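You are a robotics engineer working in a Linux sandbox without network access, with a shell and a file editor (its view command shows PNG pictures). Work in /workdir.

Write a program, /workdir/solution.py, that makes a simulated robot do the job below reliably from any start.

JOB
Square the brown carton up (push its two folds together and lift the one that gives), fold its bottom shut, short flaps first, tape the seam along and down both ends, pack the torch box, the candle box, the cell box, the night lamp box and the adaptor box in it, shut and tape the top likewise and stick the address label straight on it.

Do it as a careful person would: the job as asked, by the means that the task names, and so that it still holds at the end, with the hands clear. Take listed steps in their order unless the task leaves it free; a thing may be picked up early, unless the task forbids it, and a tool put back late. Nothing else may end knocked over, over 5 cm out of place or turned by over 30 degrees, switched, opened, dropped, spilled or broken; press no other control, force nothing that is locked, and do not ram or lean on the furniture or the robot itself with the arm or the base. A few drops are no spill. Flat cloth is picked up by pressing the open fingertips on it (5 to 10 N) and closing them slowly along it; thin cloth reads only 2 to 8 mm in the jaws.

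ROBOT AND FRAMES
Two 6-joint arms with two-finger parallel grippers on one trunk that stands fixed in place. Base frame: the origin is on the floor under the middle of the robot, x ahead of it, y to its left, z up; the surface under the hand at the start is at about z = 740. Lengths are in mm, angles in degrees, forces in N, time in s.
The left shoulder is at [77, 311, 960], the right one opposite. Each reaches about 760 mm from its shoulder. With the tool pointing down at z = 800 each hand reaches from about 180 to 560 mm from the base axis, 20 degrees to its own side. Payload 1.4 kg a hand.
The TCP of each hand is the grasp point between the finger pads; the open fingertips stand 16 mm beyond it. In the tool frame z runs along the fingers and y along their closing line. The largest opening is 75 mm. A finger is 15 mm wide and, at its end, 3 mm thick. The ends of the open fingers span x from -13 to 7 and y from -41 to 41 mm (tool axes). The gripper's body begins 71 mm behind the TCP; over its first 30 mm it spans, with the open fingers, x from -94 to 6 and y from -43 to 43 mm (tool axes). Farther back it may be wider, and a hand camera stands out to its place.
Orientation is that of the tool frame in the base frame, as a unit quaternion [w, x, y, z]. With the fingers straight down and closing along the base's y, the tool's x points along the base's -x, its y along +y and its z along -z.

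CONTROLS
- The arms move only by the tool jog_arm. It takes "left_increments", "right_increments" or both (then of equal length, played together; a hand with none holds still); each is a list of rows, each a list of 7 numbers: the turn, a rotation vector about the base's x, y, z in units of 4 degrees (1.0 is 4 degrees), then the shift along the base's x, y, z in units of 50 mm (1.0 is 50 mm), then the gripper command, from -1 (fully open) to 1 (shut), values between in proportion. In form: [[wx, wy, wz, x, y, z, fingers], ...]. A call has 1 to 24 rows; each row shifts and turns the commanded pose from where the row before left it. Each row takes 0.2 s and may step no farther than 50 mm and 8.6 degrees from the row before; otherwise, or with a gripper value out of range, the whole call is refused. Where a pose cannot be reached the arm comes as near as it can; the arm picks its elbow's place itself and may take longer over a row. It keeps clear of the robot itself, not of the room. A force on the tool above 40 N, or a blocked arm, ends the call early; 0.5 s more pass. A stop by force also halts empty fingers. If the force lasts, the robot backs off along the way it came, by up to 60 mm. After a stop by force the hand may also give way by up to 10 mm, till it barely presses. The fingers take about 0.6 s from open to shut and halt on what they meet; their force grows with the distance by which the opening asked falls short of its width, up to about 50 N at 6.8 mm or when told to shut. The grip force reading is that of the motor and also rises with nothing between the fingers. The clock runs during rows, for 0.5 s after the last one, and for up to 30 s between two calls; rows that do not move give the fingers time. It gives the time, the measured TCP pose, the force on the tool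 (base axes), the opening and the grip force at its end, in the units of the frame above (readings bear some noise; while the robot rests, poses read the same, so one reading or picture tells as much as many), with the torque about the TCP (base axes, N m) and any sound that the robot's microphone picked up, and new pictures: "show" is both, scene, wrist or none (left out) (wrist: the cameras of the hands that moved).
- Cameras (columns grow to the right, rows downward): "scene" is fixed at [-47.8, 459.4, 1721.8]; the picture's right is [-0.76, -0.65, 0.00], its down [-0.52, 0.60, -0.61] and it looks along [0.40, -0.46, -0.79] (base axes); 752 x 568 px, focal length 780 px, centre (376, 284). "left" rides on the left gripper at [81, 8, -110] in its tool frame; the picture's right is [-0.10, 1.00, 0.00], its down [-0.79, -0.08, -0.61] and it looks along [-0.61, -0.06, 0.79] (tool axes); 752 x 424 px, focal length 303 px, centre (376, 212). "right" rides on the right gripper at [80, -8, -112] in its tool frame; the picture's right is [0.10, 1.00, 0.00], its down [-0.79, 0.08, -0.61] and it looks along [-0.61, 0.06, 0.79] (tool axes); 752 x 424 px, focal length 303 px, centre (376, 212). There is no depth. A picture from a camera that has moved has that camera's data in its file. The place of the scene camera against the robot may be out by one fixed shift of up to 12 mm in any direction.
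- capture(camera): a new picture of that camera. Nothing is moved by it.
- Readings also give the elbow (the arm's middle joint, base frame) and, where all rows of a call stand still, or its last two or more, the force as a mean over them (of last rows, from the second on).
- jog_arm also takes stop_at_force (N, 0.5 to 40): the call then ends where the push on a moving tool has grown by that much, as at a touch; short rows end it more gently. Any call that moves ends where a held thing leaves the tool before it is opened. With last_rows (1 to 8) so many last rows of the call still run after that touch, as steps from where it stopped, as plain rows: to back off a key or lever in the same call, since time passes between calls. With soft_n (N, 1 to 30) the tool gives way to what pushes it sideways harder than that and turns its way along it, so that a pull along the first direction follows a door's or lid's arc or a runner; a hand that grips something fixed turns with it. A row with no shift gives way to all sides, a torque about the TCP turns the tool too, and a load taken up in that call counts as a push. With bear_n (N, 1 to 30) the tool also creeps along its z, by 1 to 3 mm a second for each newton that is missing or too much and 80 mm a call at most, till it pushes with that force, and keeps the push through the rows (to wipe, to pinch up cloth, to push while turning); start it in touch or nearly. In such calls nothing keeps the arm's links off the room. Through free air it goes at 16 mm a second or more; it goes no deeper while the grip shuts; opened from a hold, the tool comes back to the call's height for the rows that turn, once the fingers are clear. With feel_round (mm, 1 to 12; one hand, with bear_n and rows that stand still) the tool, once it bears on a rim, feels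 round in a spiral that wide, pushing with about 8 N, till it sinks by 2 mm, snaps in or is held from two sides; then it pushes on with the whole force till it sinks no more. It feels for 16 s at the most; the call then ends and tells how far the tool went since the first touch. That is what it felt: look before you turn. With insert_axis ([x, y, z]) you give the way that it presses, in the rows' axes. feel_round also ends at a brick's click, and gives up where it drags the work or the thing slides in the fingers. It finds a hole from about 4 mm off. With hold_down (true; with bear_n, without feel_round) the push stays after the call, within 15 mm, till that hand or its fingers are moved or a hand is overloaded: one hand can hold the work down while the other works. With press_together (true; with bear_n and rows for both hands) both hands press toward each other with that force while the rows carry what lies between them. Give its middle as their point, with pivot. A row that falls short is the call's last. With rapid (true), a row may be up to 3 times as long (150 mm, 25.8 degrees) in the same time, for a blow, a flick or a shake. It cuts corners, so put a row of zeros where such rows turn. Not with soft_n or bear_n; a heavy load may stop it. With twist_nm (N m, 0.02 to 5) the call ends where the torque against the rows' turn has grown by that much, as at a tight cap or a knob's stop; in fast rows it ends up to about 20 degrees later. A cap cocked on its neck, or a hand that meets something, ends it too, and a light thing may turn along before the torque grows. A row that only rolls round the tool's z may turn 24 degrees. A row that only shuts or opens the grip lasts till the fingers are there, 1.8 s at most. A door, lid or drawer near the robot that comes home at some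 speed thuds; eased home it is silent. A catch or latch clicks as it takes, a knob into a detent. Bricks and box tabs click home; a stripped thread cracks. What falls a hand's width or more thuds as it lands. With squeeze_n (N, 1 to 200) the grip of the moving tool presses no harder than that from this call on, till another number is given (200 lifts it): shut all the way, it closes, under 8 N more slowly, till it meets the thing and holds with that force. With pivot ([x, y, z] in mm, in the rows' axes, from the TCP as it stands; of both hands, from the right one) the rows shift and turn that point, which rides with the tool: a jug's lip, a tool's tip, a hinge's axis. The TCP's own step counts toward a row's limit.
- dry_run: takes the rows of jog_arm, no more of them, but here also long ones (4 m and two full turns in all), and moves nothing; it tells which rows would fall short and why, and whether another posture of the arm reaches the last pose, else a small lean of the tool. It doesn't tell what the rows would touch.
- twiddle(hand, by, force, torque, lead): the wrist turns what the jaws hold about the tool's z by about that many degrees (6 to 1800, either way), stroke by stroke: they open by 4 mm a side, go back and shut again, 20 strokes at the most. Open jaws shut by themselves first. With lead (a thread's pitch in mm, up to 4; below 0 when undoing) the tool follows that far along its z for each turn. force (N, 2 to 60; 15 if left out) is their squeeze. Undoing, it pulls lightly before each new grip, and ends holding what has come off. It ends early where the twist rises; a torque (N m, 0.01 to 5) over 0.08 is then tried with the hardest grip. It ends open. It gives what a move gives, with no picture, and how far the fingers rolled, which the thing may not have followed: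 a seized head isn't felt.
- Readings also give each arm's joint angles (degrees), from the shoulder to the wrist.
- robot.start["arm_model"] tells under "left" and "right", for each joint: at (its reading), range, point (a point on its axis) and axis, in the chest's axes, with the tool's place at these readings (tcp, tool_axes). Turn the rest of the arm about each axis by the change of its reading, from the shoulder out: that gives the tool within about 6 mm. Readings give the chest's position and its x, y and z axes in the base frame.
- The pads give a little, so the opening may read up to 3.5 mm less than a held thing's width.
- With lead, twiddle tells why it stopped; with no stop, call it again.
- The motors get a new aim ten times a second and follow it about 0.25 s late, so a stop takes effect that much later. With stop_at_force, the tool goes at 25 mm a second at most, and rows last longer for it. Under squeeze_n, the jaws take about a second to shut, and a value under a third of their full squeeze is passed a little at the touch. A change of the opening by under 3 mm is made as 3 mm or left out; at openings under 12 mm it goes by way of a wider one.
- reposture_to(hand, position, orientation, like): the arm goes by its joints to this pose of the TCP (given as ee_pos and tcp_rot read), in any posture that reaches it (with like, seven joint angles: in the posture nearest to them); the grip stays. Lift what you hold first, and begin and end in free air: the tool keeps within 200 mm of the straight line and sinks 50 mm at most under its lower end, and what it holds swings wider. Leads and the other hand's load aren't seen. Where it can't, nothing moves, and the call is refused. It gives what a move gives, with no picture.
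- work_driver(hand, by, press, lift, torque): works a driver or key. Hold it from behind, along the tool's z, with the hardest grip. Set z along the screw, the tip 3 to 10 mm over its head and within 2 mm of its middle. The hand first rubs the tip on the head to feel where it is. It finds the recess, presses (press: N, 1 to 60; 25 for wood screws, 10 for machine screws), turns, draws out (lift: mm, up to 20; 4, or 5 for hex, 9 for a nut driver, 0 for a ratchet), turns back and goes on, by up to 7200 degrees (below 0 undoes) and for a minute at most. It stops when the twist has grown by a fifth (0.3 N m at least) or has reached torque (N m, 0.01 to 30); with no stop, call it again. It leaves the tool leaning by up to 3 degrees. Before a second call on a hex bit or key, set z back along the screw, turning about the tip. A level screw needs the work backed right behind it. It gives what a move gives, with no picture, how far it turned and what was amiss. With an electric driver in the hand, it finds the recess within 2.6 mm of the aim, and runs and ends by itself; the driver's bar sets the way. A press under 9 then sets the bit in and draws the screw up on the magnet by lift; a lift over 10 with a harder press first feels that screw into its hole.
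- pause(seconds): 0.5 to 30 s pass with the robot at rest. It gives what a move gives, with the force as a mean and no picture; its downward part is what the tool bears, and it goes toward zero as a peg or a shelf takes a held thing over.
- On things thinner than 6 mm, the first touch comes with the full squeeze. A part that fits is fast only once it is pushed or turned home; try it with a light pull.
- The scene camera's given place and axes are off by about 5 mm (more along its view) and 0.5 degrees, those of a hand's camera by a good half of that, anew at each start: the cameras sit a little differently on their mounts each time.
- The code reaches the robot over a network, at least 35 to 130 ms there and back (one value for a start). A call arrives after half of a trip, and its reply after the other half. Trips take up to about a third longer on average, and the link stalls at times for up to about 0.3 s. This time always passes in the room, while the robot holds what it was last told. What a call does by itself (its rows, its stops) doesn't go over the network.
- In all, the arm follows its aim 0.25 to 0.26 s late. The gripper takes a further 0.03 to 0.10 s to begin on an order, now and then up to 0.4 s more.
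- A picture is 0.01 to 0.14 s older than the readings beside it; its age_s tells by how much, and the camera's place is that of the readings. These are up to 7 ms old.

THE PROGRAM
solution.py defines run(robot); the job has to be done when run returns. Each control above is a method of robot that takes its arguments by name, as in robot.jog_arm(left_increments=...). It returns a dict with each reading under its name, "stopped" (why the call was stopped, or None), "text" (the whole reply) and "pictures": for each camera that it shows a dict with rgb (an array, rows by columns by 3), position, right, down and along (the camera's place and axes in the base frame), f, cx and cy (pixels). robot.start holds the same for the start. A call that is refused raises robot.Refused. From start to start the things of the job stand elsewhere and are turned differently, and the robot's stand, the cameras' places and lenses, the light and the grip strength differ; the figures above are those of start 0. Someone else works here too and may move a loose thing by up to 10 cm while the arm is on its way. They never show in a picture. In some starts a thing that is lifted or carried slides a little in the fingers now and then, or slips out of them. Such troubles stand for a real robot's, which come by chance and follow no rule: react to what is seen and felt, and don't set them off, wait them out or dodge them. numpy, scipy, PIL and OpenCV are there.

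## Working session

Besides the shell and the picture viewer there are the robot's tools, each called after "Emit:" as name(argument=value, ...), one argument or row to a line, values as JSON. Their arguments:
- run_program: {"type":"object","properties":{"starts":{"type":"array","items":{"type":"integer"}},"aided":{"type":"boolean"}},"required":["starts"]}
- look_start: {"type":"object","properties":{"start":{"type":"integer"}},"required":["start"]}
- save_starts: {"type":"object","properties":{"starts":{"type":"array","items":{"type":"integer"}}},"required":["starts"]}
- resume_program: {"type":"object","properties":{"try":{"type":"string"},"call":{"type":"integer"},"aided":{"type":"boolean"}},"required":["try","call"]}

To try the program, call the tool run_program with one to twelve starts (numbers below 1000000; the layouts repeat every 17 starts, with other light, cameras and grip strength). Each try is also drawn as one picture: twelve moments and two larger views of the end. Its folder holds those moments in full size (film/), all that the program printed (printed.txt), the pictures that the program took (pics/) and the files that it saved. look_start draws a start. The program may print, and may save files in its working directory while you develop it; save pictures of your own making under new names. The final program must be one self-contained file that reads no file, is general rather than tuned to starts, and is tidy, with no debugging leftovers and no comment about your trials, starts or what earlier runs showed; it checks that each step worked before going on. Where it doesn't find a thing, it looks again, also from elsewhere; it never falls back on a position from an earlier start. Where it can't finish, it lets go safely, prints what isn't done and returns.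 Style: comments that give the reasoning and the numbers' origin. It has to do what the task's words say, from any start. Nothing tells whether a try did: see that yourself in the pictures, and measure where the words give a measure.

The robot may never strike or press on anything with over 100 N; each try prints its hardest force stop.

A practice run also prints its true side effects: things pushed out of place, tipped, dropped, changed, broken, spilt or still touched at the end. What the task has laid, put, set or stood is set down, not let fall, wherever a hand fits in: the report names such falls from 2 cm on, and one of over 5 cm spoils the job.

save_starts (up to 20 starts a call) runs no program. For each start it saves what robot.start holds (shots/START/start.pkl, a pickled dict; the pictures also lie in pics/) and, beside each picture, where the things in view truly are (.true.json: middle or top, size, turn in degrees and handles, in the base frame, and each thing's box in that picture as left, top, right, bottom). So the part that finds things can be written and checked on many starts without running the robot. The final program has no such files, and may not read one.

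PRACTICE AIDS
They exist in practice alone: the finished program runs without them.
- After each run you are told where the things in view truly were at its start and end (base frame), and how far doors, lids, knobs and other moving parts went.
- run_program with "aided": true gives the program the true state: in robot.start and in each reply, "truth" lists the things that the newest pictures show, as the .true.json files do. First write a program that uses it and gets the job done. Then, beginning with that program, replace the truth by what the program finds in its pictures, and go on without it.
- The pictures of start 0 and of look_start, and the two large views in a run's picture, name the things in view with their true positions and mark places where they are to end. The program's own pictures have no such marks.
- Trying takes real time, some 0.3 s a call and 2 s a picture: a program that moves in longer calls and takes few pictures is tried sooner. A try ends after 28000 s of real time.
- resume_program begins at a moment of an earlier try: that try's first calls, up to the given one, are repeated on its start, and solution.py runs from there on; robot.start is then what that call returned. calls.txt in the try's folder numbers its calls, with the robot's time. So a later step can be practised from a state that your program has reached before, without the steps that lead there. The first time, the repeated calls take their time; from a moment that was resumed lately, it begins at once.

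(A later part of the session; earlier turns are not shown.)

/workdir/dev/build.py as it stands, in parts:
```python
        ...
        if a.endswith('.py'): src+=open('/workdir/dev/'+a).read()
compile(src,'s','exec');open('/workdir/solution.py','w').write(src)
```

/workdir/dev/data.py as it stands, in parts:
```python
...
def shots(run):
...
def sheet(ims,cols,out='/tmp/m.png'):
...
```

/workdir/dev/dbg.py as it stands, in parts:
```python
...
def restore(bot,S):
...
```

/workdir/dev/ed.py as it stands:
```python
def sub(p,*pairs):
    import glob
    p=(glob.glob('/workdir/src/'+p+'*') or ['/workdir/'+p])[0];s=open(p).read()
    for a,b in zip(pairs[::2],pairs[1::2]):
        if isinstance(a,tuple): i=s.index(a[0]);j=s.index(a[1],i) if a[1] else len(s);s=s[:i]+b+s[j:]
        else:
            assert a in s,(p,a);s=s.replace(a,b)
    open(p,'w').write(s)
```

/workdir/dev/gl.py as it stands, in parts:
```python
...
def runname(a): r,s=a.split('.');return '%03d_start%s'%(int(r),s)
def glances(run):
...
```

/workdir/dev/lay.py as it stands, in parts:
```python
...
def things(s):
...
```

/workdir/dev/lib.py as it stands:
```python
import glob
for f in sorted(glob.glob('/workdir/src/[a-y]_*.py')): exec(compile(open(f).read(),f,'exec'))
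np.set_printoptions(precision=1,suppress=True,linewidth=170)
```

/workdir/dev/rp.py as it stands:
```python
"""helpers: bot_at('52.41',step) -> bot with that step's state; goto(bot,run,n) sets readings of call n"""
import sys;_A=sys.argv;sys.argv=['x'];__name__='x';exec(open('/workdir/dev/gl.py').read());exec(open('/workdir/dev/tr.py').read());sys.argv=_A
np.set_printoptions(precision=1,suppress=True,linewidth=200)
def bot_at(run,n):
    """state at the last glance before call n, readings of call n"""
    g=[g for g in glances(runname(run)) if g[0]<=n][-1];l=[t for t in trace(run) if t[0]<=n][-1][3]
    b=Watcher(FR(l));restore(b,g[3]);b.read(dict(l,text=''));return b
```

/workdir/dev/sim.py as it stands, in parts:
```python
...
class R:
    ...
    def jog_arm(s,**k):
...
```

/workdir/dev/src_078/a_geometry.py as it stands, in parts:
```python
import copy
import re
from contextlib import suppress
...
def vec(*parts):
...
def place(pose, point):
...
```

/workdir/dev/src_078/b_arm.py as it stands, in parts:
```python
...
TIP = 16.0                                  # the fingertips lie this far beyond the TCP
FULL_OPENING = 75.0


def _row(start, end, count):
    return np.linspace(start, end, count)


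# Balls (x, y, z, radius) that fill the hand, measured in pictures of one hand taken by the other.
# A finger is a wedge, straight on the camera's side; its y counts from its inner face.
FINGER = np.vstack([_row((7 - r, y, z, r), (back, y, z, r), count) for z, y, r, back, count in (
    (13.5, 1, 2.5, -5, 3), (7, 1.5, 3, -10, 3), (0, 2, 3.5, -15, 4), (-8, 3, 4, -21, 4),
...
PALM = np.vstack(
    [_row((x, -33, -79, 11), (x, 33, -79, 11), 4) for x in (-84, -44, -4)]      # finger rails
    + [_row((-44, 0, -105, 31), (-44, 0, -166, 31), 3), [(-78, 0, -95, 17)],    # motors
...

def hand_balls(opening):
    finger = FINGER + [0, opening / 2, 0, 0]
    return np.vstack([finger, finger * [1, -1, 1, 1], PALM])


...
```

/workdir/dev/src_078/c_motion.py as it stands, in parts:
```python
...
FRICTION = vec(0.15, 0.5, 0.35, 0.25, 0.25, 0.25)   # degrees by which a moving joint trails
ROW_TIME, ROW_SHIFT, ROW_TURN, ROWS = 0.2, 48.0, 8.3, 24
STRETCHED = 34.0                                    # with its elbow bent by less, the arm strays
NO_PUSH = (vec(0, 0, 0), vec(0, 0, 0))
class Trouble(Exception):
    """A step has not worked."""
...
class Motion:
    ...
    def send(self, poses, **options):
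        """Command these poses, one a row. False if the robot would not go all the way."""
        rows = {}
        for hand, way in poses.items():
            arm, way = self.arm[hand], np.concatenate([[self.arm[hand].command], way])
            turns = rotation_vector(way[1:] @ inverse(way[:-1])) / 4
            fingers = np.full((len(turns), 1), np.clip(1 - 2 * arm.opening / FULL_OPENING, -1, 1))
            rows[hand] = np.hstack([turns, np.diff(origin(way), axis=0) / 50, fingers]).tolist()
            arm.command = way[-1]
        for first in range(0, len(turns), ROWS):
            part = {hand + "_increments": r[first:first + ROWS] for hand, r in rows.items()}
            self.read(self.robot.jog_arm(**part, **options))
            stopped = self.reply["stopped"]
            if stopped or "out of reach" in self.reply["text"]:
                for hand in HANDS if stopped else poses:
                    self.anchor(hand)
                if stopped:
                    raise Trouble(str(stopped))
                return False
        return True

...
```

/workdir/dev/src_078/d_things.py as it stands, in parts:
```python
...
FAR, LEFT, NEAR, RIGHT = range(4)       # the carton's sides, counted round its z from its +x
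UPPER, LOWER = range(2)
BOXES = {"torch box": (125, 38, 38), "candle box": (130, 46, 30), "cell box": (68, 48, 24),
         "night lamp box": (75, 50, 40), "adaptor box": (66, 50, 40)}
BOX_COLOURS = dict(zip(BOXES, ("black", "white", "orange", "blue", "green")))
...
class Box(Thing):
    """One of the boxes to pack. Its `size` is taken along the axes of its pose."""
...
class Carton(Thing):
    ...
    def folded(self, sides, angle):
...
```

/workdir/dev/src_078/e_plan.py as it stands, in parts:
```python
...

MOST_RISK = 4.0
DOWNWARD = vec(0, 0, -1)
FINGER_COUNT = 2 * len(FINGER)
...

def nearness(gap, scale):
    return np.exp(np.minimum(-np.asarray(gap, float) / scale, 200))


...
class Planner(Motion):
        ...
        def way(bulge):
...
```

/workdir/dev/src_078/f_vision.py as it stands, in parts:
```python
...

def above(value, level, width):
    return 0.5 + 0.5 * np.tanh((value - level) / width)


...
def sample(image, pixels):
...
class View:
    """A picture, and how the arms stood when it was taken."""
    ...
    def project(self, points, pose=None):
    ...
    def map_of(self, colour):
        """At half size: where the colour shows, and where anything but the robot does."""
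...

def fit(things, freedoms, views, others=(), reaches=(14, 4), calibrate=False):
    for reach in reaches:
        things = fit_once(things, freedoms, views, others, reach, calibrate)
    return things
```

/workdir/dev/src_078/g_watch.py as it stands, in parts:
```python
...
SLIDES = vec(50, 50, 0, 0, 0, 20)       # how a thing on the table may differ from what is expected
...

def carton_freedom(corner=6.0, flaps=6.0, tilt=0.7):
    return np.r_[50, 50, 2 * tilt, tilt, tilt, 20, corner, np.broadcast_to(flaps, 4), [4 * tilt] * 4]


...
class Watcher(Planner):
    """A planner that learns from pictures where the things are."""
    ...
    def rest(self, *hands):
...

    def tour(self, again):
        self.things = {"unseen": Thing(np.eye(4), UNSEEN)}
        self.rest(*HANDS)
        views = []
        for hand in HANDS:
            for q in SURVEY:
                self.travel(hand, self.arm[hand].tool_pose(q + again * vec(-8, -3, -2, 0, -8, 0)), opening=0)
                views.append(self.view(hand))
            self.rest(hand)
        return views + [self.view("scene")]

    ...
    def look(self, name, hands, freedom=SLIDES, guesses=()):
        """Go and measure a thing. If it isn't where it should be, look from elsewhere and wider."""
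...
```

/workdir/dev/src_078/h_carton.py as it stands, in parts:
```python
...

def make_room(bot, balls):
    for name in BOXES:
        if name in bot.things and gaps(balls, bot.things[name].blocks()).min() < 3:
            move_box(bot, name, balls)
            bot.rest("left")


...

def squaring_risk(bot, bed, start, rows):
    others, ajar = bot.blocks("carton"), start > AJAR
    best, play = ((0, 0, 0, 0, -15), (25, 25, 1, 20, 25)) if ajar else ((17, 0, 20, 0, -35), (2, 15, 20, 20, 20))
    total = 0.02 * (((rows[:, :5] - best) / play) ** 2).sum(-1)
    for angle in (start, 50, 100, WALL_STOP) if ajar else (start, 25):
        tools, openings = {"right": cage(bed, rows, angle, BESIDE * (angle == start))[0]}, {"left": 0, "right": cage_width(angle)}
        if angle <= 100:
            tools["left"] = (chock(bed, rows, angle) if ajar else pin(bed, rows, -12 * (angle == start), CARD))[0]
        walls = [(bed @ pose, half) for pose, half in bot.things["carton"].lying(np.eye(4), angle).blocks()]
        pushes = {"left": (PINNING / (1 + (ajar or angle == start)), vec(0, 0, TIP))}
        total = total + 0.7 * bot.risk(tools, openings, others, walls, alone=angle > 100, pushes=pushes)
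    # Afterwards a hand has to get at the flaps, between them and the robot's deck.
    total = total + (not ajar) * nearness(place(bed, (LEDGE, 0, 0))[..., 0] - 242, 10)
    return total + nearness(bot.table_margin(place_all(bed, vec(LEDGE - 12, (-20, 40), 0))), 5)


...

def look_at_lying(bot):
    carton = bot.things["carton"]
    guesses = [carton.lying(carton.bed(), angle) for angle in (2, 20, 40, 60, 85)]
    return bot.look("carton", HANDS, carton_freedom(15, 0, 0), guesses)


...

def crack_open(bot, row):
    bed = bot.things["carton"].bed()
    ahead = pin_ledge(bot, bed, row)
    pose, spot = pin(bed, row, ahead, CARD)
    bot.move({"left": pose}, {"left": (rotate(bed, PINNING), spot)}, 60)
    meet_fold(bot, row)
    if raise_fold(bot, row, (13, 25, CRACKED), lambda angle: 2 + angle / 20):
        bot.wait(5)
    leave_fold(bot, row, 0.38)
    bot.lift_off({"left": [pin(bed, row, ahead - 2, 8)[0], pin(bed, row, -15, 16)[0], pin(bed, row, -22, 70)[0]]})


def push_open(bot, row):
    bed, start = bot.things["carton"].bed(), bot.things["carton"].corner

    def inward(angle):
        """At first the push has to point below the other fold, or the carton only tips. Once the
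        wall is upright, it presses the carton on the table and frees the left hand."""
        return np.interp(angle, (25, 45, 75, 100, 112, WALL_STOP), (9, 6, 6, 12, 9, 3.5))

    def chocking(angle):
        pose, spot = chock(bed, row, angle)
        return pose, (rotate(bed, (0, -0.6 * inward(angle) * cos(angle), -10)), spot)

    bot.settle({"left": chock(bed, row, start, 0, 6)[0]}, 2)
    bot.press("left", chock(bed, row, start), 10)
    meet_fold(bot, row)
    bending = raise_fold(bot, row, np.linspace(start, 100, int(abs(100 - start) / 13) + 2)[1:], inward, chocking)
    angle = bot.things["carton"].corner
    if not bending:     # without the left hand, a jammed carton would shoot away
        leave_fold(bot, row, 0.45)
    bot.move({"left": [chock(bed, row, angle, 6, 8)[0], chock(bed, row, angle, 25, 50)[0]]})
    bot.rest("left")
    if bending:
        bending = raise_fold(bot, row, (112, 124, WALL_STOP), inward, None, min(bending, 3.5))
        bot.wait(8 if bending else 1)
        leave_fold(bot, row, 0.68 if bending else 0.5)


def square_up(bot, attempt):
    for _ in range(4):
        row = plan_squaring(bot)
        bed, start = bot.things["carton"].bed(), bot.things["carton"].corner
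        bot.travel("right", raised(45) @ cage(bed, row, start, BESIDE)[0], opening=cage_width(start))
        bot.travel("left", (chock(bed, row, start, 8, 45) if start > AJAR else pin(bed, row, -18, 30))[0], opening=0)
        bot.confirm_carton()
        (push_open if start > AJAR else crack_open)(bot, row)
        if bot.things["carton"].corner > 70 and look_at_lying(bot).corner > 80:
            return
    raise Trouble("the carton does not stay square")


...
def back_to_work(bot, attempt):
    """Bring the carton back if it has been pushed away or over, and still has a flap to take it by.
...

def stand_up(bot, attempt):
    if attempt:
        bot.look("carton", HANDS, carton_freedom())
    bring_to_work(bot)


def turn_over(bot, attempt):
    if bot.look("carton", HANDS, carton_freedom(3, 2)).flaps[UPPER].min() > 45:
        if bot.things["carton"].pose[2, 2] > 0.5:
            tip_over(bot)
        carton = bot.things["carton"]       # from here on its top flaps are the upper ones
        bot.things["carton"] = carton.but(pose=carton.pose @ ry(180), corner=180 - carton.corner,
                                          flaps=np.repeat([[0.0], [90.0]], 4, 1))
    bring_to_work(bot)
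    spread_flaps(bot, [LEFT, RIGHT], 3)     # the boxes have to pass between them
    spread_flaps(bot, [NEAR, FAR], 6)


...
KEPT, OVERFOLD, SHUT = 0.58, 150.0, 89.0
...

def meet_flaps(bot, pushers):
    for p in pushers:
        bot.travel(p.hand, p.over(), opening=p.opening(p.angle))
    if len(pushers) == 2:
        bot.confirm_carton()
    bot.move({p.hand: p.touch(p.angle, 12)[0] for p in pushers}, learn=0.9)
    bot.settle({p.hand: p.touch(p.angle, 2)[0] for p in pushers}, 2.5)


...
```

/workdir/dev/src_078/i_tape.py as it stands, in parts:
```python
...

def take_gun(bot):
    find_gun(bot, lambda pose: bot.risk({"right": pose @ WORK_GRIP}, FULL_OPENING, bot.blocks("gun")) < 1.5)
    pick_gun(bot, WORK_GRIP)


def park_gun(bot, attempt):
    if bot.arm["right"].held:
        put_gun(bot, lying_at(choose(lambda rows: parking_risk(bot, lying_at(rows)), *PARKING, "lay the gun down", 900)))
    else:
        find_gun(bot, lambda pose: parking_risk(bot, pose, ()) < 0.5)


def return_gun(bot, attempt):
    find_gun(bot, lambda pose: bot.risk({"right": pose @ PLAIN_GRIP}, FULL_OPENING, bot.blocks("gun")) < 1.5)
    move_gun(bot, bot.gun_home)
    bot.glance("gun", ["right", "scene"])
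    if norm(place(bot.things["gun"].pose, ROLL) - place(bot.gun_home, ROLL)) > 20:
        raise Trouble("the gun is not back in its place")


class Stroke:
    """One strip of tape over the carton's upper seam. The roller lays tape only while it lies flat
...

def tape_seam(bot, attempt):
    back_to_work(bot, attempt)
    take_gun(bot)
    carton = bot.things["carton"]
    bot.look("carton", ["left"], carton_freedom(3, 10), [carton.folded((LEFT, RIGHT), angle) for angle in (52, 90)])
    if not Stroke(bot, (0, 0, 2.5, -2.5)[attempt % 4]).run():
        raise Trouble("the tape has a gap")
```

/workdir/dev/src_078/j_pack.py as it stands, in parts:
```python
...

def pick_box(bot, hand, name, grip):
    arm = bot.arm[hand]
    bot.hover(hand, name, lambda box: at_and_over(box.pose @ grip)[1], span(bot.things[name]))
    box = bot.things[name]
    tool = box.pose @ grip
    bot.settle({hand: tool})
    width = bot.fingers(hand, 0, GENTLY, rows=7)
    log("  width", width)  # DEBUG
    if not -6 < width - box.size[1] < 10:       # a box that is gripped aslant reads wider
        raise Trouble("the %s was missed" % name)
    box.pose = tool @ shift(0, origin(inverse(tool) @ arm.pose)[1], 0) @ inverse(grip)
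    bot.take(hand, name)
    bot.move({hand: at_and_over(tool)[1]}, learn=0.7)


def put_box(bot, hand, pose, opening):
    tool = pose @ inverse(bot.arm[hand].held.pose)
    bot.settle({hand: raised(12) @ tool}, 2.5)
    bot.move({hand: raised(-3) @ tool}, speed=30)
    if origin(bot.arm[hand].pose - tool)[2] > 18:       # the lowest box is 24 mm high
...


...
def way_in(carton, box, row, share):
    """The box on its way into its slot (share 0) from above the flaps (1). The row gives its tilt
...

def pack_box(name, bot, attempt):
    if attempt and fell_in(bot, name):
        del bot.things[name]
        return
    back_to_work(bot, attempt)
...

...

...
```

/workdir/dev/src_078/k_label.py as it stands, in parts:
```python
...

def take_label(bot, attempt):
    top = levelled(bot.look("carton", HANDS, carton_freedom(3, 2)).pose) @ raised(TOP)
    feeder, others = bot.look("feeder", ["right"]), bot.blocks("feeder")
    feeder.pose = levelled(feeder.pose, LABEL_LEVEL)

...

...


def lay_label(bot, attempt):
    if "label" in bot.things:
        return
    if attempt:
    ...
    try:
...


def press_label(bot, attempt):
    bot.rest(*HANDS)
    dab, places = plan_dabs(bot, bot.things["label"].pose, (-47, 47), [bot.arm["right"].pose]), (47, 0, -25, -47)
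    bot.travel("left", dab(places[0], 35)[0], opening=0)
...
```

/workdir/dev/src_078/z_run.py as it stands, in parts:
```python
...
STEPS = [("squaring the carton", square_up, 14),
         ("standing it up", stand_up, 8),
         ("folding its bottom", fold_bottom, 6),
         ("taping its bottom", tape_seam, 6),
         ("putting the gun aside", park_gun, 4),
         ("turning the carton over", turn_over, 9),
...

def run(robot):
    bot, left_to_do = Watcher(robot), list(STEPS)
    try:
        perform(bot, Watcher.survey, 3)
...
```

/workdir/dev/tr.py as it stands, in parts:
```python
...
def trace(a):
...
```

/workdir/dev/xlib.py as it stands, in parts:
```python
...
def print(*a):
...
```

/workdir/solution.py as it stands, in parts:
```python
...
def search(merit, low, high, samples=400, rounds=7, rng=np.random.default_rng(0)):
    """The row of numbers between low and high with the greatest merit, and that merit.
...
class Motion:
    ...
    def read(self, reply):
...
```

```bash
cd /workdir; python dev/build.py final; wc solution.py; awk 'length>120' solution.py | wc -l; awk 'length>110' solution.py | wc -l; python -m pyflakes solution.py 2>&1 | head; python - <<'E'
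import ast,re,collections
s=open('/workdir/solution.py').read();t=ast.parse(s)
names=collections.Counter(re.findall(r'[A-Za-z_]\w*',re.sub(r'""".*?"""|#[^\n]*','',s,flags=re.S)))
print([n for n,c in names.items() if c==1 and re.search(r'(def |class |^|, |self\.)%s\b'%n,s,re.M) and (re.search(r'(def|class) %s\b'%n,s) or n.isupper() or re.search(r'self\.%s\b.*='%n,s))])
# unused args / locals
for f in ast.walk(t):
    if isinstance(f,ast.FunctionDef):
        used={n.id for n in ast.walk(f) if isinstance(n,ast.Name) and isinstance(n.ctx,ast.Load)}
        st={n.id for n in ast.walk(f) if isinstance(n,ast.Name) and isinstance(n.ctx,ast.Store)}|{a.arg for a in f.args.args}
        u=st-used-{'_','self'}
        if u: print(f.name,u)
print([f.name for f in t.body if isinstance(f,ast.FunctionDef) and not ast.get_docstring(f)])
E
```

```text
  2880  18691 146561 solution.py
14
87
python3.13: No module named pyflakes
[]
square_up {'attempt'}
turn_over {'attempt'}
park_gun {'attempt'}
return_gun {'attempt'}
take_label {'attempt'}
press_label {'attempt'}
['vec', 'norm', 'unit', 'sin', 'cos', 'atan2', 'wrap', 'shift', '_turn', 'rx', 'ry', 'rz', 'rotation_vector', 'inverse', 'origin', 'heading', 'rotate', 'place', '_row', 'hand_balls', 'move_balls', 'block', 'label_at', 'corners', 'nearness', 'raised', 'above', 'sample', 'fit', 'carton_freedom', 'make_room', 'squaring_risk', 'look_at_lying', 'crack_open', 'push_open', 'square_up', 'stand_up', 'turn_over', 'meet_flaps', 'gun_pose', 'lying_at', 'take_gun', 'park_gun', 'return_gun', 'tape_seam', 'pick_box', 'put_box', 'carry_box', 'pack_box', 'take_label', 'lay_label', 'press_label', 'run']
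```

```bash
cd /workdir; cat dev/gl.py | head -40; grep -B1 -h "slot" runs/070_start12[05]/out.txt | cut -c1-120
```

```text
"""replay glances: python dev/gl.py 47.5:307,310 ... (draws /tmp/m.png) | 47.5 [name-part] (all, no drawing; prints only bad ones)"""
import sys
exec(open('/workdir/dev/lib.py').read());exec(open('/workdir/dev/dbg.py').read().split('\n#--')[0]);exec(open('/workdir/dev/data.py').read())
LINES=[];log=lambda *a:LINES.append(' '.join(str(round(float(x),1) if isinstance(x,(float,np.floating)) else x) for x in a))
def runname(a): r,s=a.split('.');return '%03d_start%s'%(int(r),s)
def glances(run):
    f=open(f'/workdir/runs/{run}/glances.pkl','rb');o=[]
    try:
        while 1: o.append(pickle.load(f))
    except EOFError: return o
def replay_bot(run,g,S):
    n,name,cams,st=g[:4];ss=[S[n+1+i] for i in range(len(cams))]
    r=FR(ss[0]['last']);b=Watcher(r);restore(b,st);r.T=truths([s for k,s in S.items() if k<=n+len(cams)]);r.n=n+len(cams);V=[]
    def view(c):
        s=[s for s in ss if s['camera']==c][0];V.append(View(b.cameras[c],dict(s['pic'],rgb=rgb(s)),b.arm));return V[-1]
    b.view=view;return b,V,ss
def unpack(v):
    if isinstance(v,tuple) and v and v[0]=='thing':
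        o=object.__new__(globals()[v[1]]);vars(o).update(v[2]);return o
    return [unpack(x) for x in v] if isinstance(v,list) else v
if __name__=='__main__':
  ims=[];parts=[a for a in sys.argv[1:] if not a[0].isdigit()]
  for a in [a for a in sys.argv[1:] if a[0].isdigit()]:
    run=runname(a.split(':')[0]);S={s['n']:s for s in shots(run)};want=[int(k) for k in a.split(':')[1].split(',')] if ':' in a else None;P=[]
    for g in glances(run):
        n,name,cams=g[:3]
        if want and n+len(cams) not in want or parts and not any(p in name for p in parts): continue
        b,V,ss=replay_bot(run,g,S);args=unpack(g[4]) if len(g)>4 else [carton_freedom(6,15)]*(name=='carton')
        got=[];_j=judge;judge=lambda b,n,t:(got.append(t),_j(b,n,t));ok=b.glance(name,cams,*args);judge=_j;P.append(got[-1].proof)
        if want or not ok or P[-1]<.78: print(a.split(':')[0],ok,' '.join(LINES[-1].split())[:170])
        if want:
            fit([got[-1]],[args[0] if args else SLIDES],V,b.blocks(name,'table'),(4,));k=1 if name in('carton',) else 2 if name=='gun' else 2.2
            draw(V,ss,'/tmp/g.png',len(V),k,(400,330));im=cv2.imread('/tmp/g.png');ims+=[i for i in np.split(im,im.shape[1]//400,1) if i.any()]
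    if not want: print(a,len(P),np.round(np.percentile(P,(0,10,50)),2).tolist() if P else '')
  if ims: sheet(ims,4)
   #588 [406, -3, 792] yaw 156.0 tilt 90 bbf=90 fbf=90 lbf=90 lw=88 rbf=90 rw=88
  slot ('tor', array([ 43., -37., -26.]), 0)
--
   #617 [406, -3, 792] yaw 156.0 tilt 90 bbf=90 fbf=90 lbf=90 lw=88 rbf=90 rw=88
  slot ('can', array([ 41.,  32., -30.]), 0)
--
   #661 [406, -3, 792] yaw 156.0 tilt 90 bbf=90 fbf=90 lbf=90 lw=88 rbf=90 rw=88
  slot ('cel', array([-4., 32., -6.]), 3)
--
   #689 [406, -3, 792] yaw 156.0 tilt 90 bbf=90 fbf=90 lbf=90 lw=88 rbf=90 rw=88
  slot ('nig', array([ 56., -30.,  13.]), 0)
--
   #718 [407, -3, 792] yaw 156.0 tilt 90 bbf=90 fbf=90 lbf=90 lw=88 rbf=90 rw=88
  slot ('ada', array([72., 34.,  7.]), 3)
--
   #423 [473, 107, 792] yaw -26.0 tilt 90 bbf=90 fbf=90 lbf=90 lw=88 rbf=90 rw=88
  slot ('tor', array([ 38., -36., -27.]), 3)
--
   #451 [475, 107, 792] yaw -27.0 tilt 90 bbf=90 fbf=90 lbf=90 lw=88 rbf=90 rw=88
  slot ('can', array([ 40.,  32., -31.]), 0)
--
   #486 [475, 107, 792] yaw -27.0 tilt 90 bbf=90 fbf=90 lbf=90 lw=88 rbf=90 rw=88
  slot ('cel', array([-7., 30., -6.]), 3)
--
   #511 [475, 107, 792] yaw -27.0 tilt 90 bbf=90 fbf=90 lbf=90 lw=88 rbf=90 rw=88
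  slot ('nig', array([ 55., -31.,  12.]), 0)
--
   #550 [476, 108, 792] yaw -27.0 tilt 90 bbf=90 fbf=90 lbf=90 lw=87 rbf=90 rw=87
  slot ('ada', array([69., 34.,  6.]), 3)
```

```bash
cd /workdir; export OMP_NUM_THREADS=1 OPENBLAS_NUM_THREADS=1; cat > /tmp/t.py <<'E'
exec(open('/workdir/dev/rp.py').read())
import re
ims=[]
for st in (120,122,125,126,127,128,129,130,133,134,135):
    run='70.%d'%st;L=open(f'/workdir/runs/{runname(run)}/out.txt').read().split('\n');S={s['n']:s for s in shots(runname(run))};G=glances(runname(run));T=trace(run);o=[]
    for i,l in enumerate(L):
        if l.startswith('  slot'):
            n=int(re.search(r'#(\d+)',L[i-1]).group(1));s=S[n]
            g=[g for g in G if g[0]<=n][-1];b=Watcher(FR(s['last']));restore(b,g[3]);b.read(dict(s['last'],text=''))
            name=list(BOXES)[len(o)];box=Box(name,np.eye(4))
            at=way_in(b.things['carton'],box,np.zeros(7),0)
            pts=place(at,vec(*np.meshgrid(*[np.linspace(-.4,.4,7)]*2),.5)*box.size)
            v=View(b.cameras['left'],dict(s['pic'],rgb=rgb(s)),b.arm)
            seen=sample(v.map_of(BOX_COLOURS[name]),v.project(pts)/2).sum((0,1))
            o.append('%.2f/%2d'%(seen[0]/(seen[1]+1),seen[1]))
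            if st in (120,126,133,135):
                im=np.ascontiguousarray(rgb(s)[...,::-1])
                for p in v.project(pts).reshape(-1,2): cv2.circle(im,np.int32(p).tolist(),1,(255,0,255),-1)
                ims.append(cv2.resize(im,(376,212)))
    print(st,*o)
sheet(ims,5)
E
python /tmp/t.py
```

```text
120 0.00/ 0 0.34/42 0.45/34 0.66/14 0.02/ 0
122 0.44/ 7 0.00/ 0 0.27/29 0.67/21 0.64/15
125 0.00/ 0 0.42/46 0.41/40 0.66/21 0.65/ 2
126 0.00/ 0 0.00/ 5 0.35/20 0.68/14 0.47/ 5
127 0.36/16 0.00/ 4 0.12/40 0.65/ 6 0.61/49
128 0.00/ 0 0.00/ 0 0.51/40 0.62/42 0.72/30
129 0.30/28 0.00/ 0 0.35/49 0.00/ 0 0.61/15
130 0.00/ 0 0.00/ 2 0.17/39 0.73/ 7 0.51/ 4
133 0.16/42 0.07/14 0.32/36 0.64/21 0.64/ 6
134 0.00/ 0 0.00/ 7 0.48/48 0.59/36 0.64/17
135 0.00/ 0 0.05/14 0.41/19 0.00/ 0 0.70/ 3
```

View /tmp/m.png

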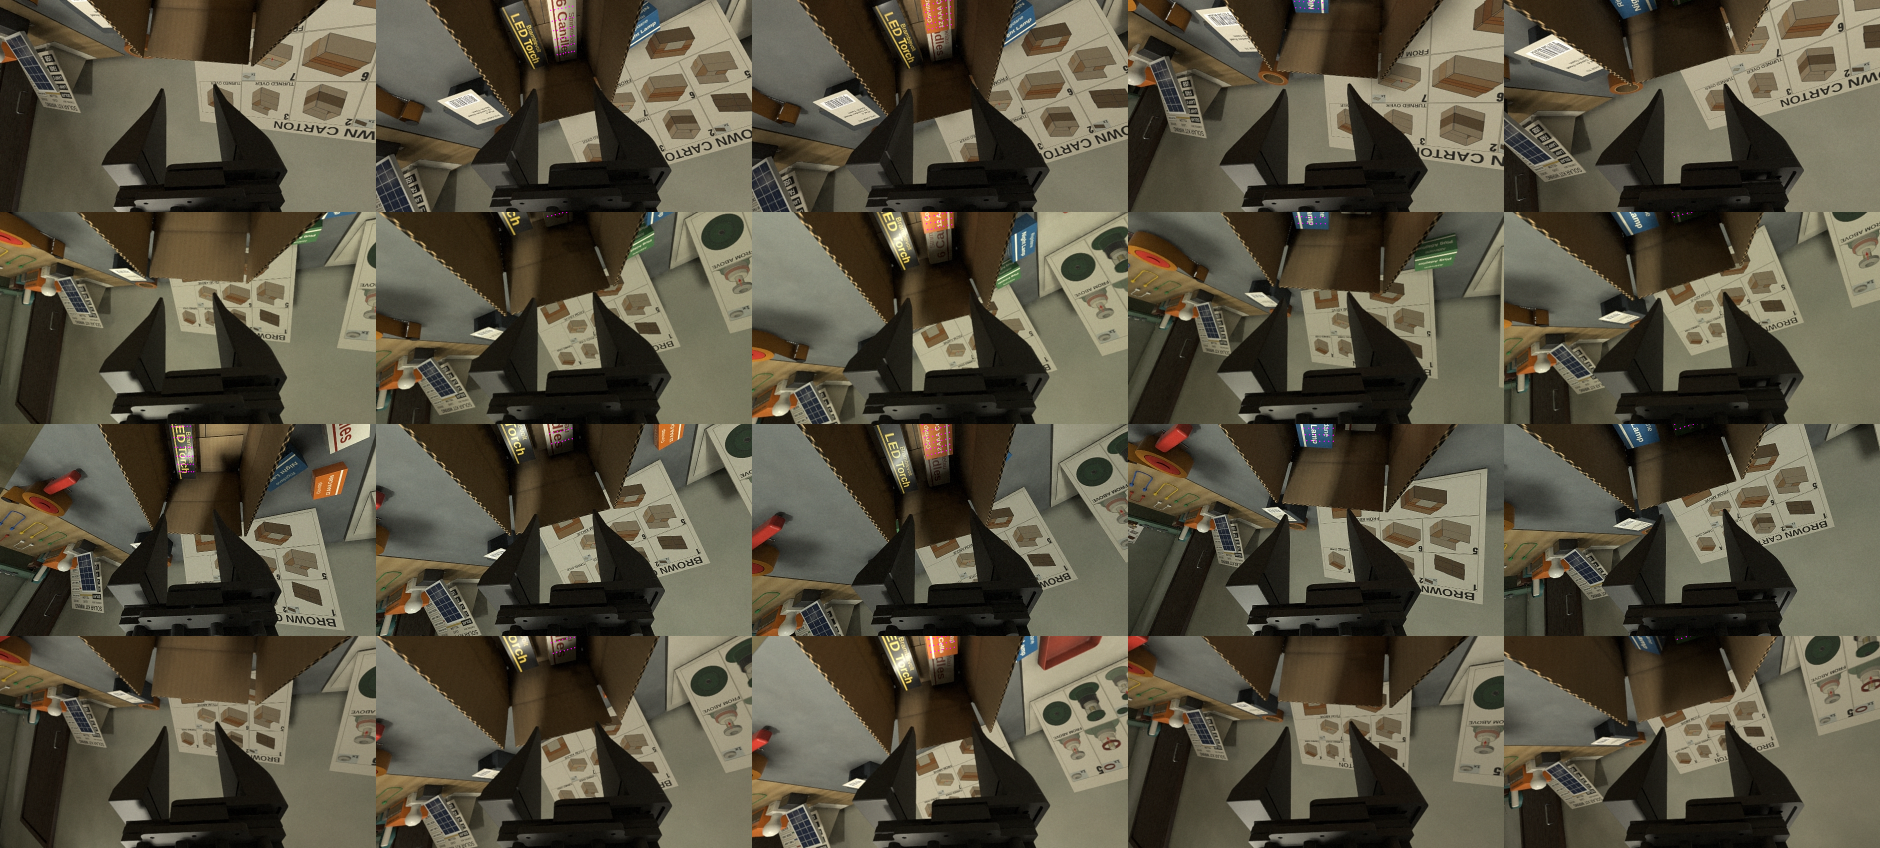

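```bash
cd /workdir; python - <<'E'
exec(open('/workdir/dev/ed.py').read())
sub('a_','import copy\n','''"""Make up a flat carton, pack five boxes in it, tape it shut and stick the address label on it.

The list STEPS, at the end, is the job. The parts before it build on one another:

    geometry, the arms   poses, joint angles, and balls that stand for the arms in collision tests
    moving               commands that make up for the soft joints, and push with a wanted force
    the things           what is on the table, as blocks of known size and colour
    planning             a search for how a hand is to lean and roll, and for its way there
    seeing               finding the things in pictures, and calibrating the arms and cameras on them
    the steps            squaring, turning, folding, taping, packing and labelling

Sizes, colours and stiffnesses are measured properties of the robot and the things. Places are not
assumed: each comes from the pictures, and is measured again just before the thing is touched.
A step that finds that it has not worked raises Trouble; the hands then let go and it begins anew.
"""

import copy
''')
sub('b_','''def _row(start, end, count):
    return np.linspace(start, end, count)


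''','',
('FINGER = np.vstack','def hand_balls'),'''FINGER = np.vstack([np.linspace((7 - r, y, z, r), (back, y, z, r), count) for z, y, r, back, count in (
    (13.5, 1, 2.5, -5, 3), (7, 1.5, 3, -10, 3), (0, 2, 3.5, -15, 4), (-8, 3, 4, -21, 4),
    (-18, 4.5, 5.5, -29, 4), (-30, 6.5, 7, -40, 4), (-44, 9, 9.5, -62, 5), (-60, 11, 12, -81, 5))])
PALM = np.vstack(
    [np.linspace((x, -33, -79, 11), (x, 33, -79, 11), 4) for x in (-84, -44, -4)]   # finger rails
    + [np.linspace((-44, 0, -105, 31), (-44, 0, -166, 31), 3), [(-78, 0, -95, 17)],     # motors
       np.linspace((-6, 0, -122, 8), (64, 0, -120, 8), 6), [(86, 0, -117, 21)]])        # stalk and camera
ARM = ((1, np.linspace((0, 0, 90, 35), (0, 0, 264, 45), 4)),                            # (link, its balls)
       (2, np.linspace((40, 0, 50, 36), (245, 0, 60, 36), 6)),
       (3, np.array([(76, 0, 58, 38), (33, 0, 28, 36)], float)))


''','FULL_OPENING = 75.0\n\n\n# Balls','FULL_OPENING = 75.0\n\n# Balls','for x in (-84, -44, -4)]   # finger','for x in (-84, -44, -4)]       # finger')
sub('c_','ROW_TIME, ROW_SHIFT, ROW_TURN, ROWS = 0.2, 48.0, 8.3, 24\n','ROW_TIME, ROW_SHIFT, ROW_TURN, ROWS = 0.2, 48.0, 8.3, 24    # just within what jog_arm takes\n',
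'''            self.read(self.robot.jog_arm(**part, **options))
            stopped = self.reply["stopped"]
''','''            try:
                self.read(self.robot.jog_arm(**part, **options))
                stopped = self.reply["stopped"]
            except self.robot.Refused as refusal:
                stopped = refusal
''')
sub('e_','''def nearness(gap, scale):
''','''def nearness(gap, scale):
    """The risk of a gap: 1 at a touch, and about a third of that for each `scale` more."""
''','MOST_RISK = 4.0\n','MOST_RISK = 4.0     # the balls are generous, so this much is still no more than a graze\n')
sub('f_','''def above(value, level, width):
''','''def above(value, level, width):
    """A soft step from 0 to 1."""
''','''def fit(things, freedoms, views, others=(), reaches=(14, 4), calibrate=False):
''','''def fit(things, freedoms, views, others=(), reaches=(14, 4), calibrate=False):
    """Fit from coarse to fine. Each thing comes back with its `proof` and the `doubt` in each freedom."""
''')
sub('g_','''def carton_freedom(corner=6.0, flaps=6.0, tilt=0.7):
''','''def carton_freedom(corner=6.0, flaps=6.0, tilt=0.7):
    """Like SLIDES, with the degrees by which its corner and its upper flaps may be out."""
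''','''    def tour(self, again):
''','''    def tour(self, again):
        """Pictures of the whole table, taken from somewhat other places each time."""
''')
sub('h_','''def make_room(bot, balls):
''','''def make_room(bot, balls):
    """Move the boxes that lie where these balls are."""
''','''def squaring_risk(bot, bed, start, rows):
''','''def squaring_risk(bot, bed, start, rows):
    """The risk in opening the carton from the angle `start`, with its lower wall at `bed`."""
''','''def look_at_lying(bot):
''','''def look_at_lying(bot):
    """Measure the carton on its side, however far it has opened."""
''','''def crack_open(bot, row):
''','''def crack_open(bot, row):
    """Lift the fold of the dead flat carton a little, so that its folds are no longer in line."""
''','''def push_open(bot, row):
''','''def push_open(bot, row):
    """Push the two folds together, and take the one that rises past square."""
''','''def square_up(bot, attempt):
''','''def square_up(bot, attempt):
    """Work on the carton until it is seen to stay within 10 degrees of square by itself."""
''','''def stand_up(bot, attempt):
''','''def stand_up(bot, attempt):
    """Stand the tube on its top flaps, with those of its bottom in the air."""
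''','''def turn_over(bot, attempt):
''','''def turn_over(bot, attempt):
    """Stand the carton on its taped bottom. That has no flap to take it by, so it is tipped first."""
''','''def meet_flaps(bot, pushers):
''','''def meet_flaps(bot, pushers):
    """Bring the fingers down over the flaps' edges, to 2 mm short of pushing."""
''')
sub('i_','''def take_gun(bot):
''','''def take_gun(bot):
    """Take the gun as it is held for taping."""
''','''def park_gun(bot, attempt):
''','''def park_gun(bot, attempt):
    """Lay the gun down out of the way, where both of its grips can be taken."""
''','''def return_gun(bot, attempt):
''','''def return_gun(bot, attempt):
    """Put the gun back as it first lay."""
''',('def tape_seam',None),'''def tape_seam(bot, attempt):
    """Lay a strip, and see that it holds the flaps shut. If it would not stick, the true gun may
    be tilted; so later strips are laid with a little tilt either way."""
    def long_flaps():
        carton = bot.things["carton"]
        guesses = [carton.folded((LEFT, RIGHT), angle) for angle in (KEPT * SHUT, 90)]
        return bot.look("carton", ["left"], carton_freedom(3, 10), guesses).flaps[UPPER, [LEFT, RIGHT]]

    back_to_work(bot, attempt)
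    take_gun(bot)
    long_flaps()
    if not Stroke(bot, (0, 0, 2.5, -2.5)[attempt % 4]).run():
        raise Trouble("the tape has a gap")
    if long_flaps().min() < 70:
        raise Trouble("the tape does not hold the flaps")
    bot.rest("left")


''')
sub('j_','''def pick_box(bot, hand, name, grip):
''','''def pick_box(bot, hand, name, grip):
    """Take a box and lift it. The width between the fingers tells whether they have it."""
''','''def put_box(bot, hand, pose, opening):
''','''def put_box(bot, hand, pose, opening):
    """Set the held box down. Had it slipped out on the way, the robot would have stopped."""
''','''def pack_box(name, bot, attempt):
''','''def pack_box(name, bot, attempt):
    """The left hand sets one box down in its slot, after laying it ready if the grip that fits
    into the carton can't be taken where it lies."""
''')
sub('k_','''def take_label(bot, attempt):
''','''def take_label(bot, attempt):
    """Peel the label off the feeder, with a grip that also suits laying it on the carton."""
''','''def lay_label(bot, attempt):
''','''def lay_label(bot, attempt):
    """Lay the label on the middle of the top. Once it sticks, it is not taken off again."""
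''','''def press_label(bot, attempt):
''','''def press_label(bot, attempt):
    """Press the label down from end to end, and see that it is straight."""
''')
sub('z_','''def run(robot):
''','''def run(robot):
    """Do the job, or as much of it as can be done, and leave the hands clear."""
''')
E
grep -n '.\{121,\}' src/* | grep -v DEBUG | cut -c1-190
```

```text
src/e_plan.py:142:            return start + (end - start) * share + hump * (bulge[..., None, :6] + bulge[..., None, 6:] * (2 * share - 1))
src/g_watch.py:131:                found += fit([best.but(pose=best.pose @ shift(0, aside, 0) @ rz(turned))], [freedom], views, others, (7, 4))
src/g_watch.py:180:            thing, = fit([find_flaps(thing, views)], [freedom], views, self.blocks(name, "table") + self.carried(), (7, 4))
src/g_watch.py:189:        seen = sum(sample(view.map_of(colour), view.project(points) / 2).sum((0, 1)) for view in map(self.view, cameras))
src/g_watch.py:266:        value, row, hand = min(((*least(partial(risk, hand), *bounds, 900, 16), hand) for hand in HANDS), key=lambda o: o[0])
src/h_carton.py:66:    left_hand = [vec(np.linspace(LEDGE, -LEDGE, 7), LENGTH / 2 + 25, 35, 15), vec((-20, 15, 50), LENGTH / 2 + 80, 45, 20)]
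src/h_carton.py:77:        tools, openings = {"right": cage(bed, rows, angle, BESIDE * (angle == start))[0]}, {"left": 0, "right": cage_width(angle)}
src/h_carton.py:613:                     {p.hand: (0.8 * resistance(p.side, -stage) * p.flap(stage)[:3, 0], p.hook(stage)[1]) for p in pushers}, 60)
src/i_tape.py:103:    needed = [(levelled(carton.pose) @ shift(30, 0, 0), vec(170, 110, 150)), (label @ shift(-80, 0, 0), vec(60, 40, 80))]
src/i_tape.py:131:            total = total + sum(0.7 * bot.risk({"right": at @ grips(rows) @ raised(out)}, FULL_OPENING, obstacles, alone=True)
src/i_tape.py:174:        put_gun(bot, lying_at(choose(lambda rows: parking_risk(bot, lying_at(rows)), *PARKING, "lay the gun down", 900)))
src/j_pack.py:171:    rim = [(pose @ raised(half[2]), half * (1, 1, 0)) for pose, half in (carton.panel(side, UPPER) for side in range(4))]
src/j_pack.py:177:        steps.append(nearness(gaps(balls, rim).min(-1) - 4, 6) + 0.5 * nearness(gaps(balls, carton.blocks()[1::3]).min(-1), 3)
src/j_pack.py:187:        return (np.abs(origin(inverse(bot.things["carton"].pose) @ bot.things[name].pose))[:2] - (LENGTH / 2, WIDTH / 2)).max()
```

```bash
cd /workdir; grep -n '.\{121,\}' src/* | grep -v DEBUG; ls dev | head -80; ls runs | tail -5
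```

```text
src/e_plan.py:142:            return start + (end - start) * share + hump * (bulge[..., None, :6] + bulge[..., None, 6:] * (2 * share - 1))
src/g_watch.py:131:                found += fit([best.but(pose=best.pose @ shift(0, aside, 0) @ rz(turned))], [freedom], views, others, (7, 4))
src/g_watch.py:180:            thing, = fit([find_flaps(thing, views)], [freedom], views, self.blocks(name, "table") + self.carried(), (7, 4))
src/g_watch.py:189:        seen = sum(sample(view.map_of(colour), view.project(points) / 2).sum((0, 1)) for view in map(self.view, cameras))
src/g_watch.py:266:        value, row, hand = min(((*least(partial(risk, hand), *bounds, 900, 16), hand) for hand in HANDS), key=lambda o: o[0])
src/h_carton.py:66:    left_hand = [vec(np.linspace(LEDGE, -LEDGE, 7), LENGTH / 2 + 25, 35, 15), vec((-20, 15, 50), LENGTH / 2 + 80, 45, 20)]
src/h_carton.py:77:        tools, openings = {"right": cage(bed, rows, angle, BESIDE * (angle == start))[0]}, {"left": 0, "right": cage_width(angle)}
src/h_carton.py:613:                     {p.hand: (0.8 * resistance(p.side, -stage) * p.flap(stage)[:3, 0], p.hook(stage)[1]) for p in pushers}, 60)
src/i_tape.py:103:    needed = [(levelled(carton.pose) @ shift(30, 0, 0), vec(170, 110, 150)), (label @ shift(-80, 0, 0), vec(60, 40, 80))]
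src/i_tape.py:131:            total = total + sum(0.7 * bot.risk({"right": at @ grips(rows) @ raised(out)}, FULL_OPENING, obstacles, alone=True)
src/i_tape.py:174:        put_gun(bot, lying_at(choose(lambda rows: parking_risk(bot, lying_at(rows)), *PARKING, "lay the gun down", 900)))
src/j_pack.py:171:    rim = [(pose @ raised(half[2]), half * (1, 1, 0)) for pose, half in (carton.panel(side, UPPER) for side in range(4))]
src/j_pack.py:177:        steps.append(nearness(gaps(balls, rim).min(-1) - 4, 6) + 0.5 * nearness(gaps(balls, carton.blocks()[1::3]).min(-1), 3)
src/j_pack.py:187:        return (np.abs(origin(inverse(bot.things["carton"].pose) @ bot.things[name].pose))[:2] - (LENGTH / 2, WIDTH / 2)).max()
build.py
cal1.py
cal2.py
cal3.py
cal3b.py
cj.py
data.py
dbg.py
design.py
e1.py
e10.py
e11.py
e12.py
e13.py
e14.py
e15.py
e16.py
e17.py
e18.py
e19.py
e2.py
e20.py
e21.py
e22.py
e23.py
e24.py
e25.py
e26.py
e27.py
e28.py
e29.py
e3.py
e30.py
e31.py
e32.py
e33.py
e4.py
e5.py
e6.py
e7.py
e8.py
e9.py
ed.py
ends.py
fake.py
fe.py
fs.py
fs2.py
g55.py
geo.py
gl.py
j3.py
kin.py
lab.py
last.sh
lay
lay.py
lib.py
mk.sh
mk2.sh
mkstate.py
mont.py
o.sh
off5.py
p1.py
p2.py
pic.py
play.py
play2.py
po.py
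rp.py
s.py
sim.py
simbox.sh
src_049
src_055
src_060
src_063
src_064
src_065
074_start123
075_start123
076_start123
077_start123
078_start123
```

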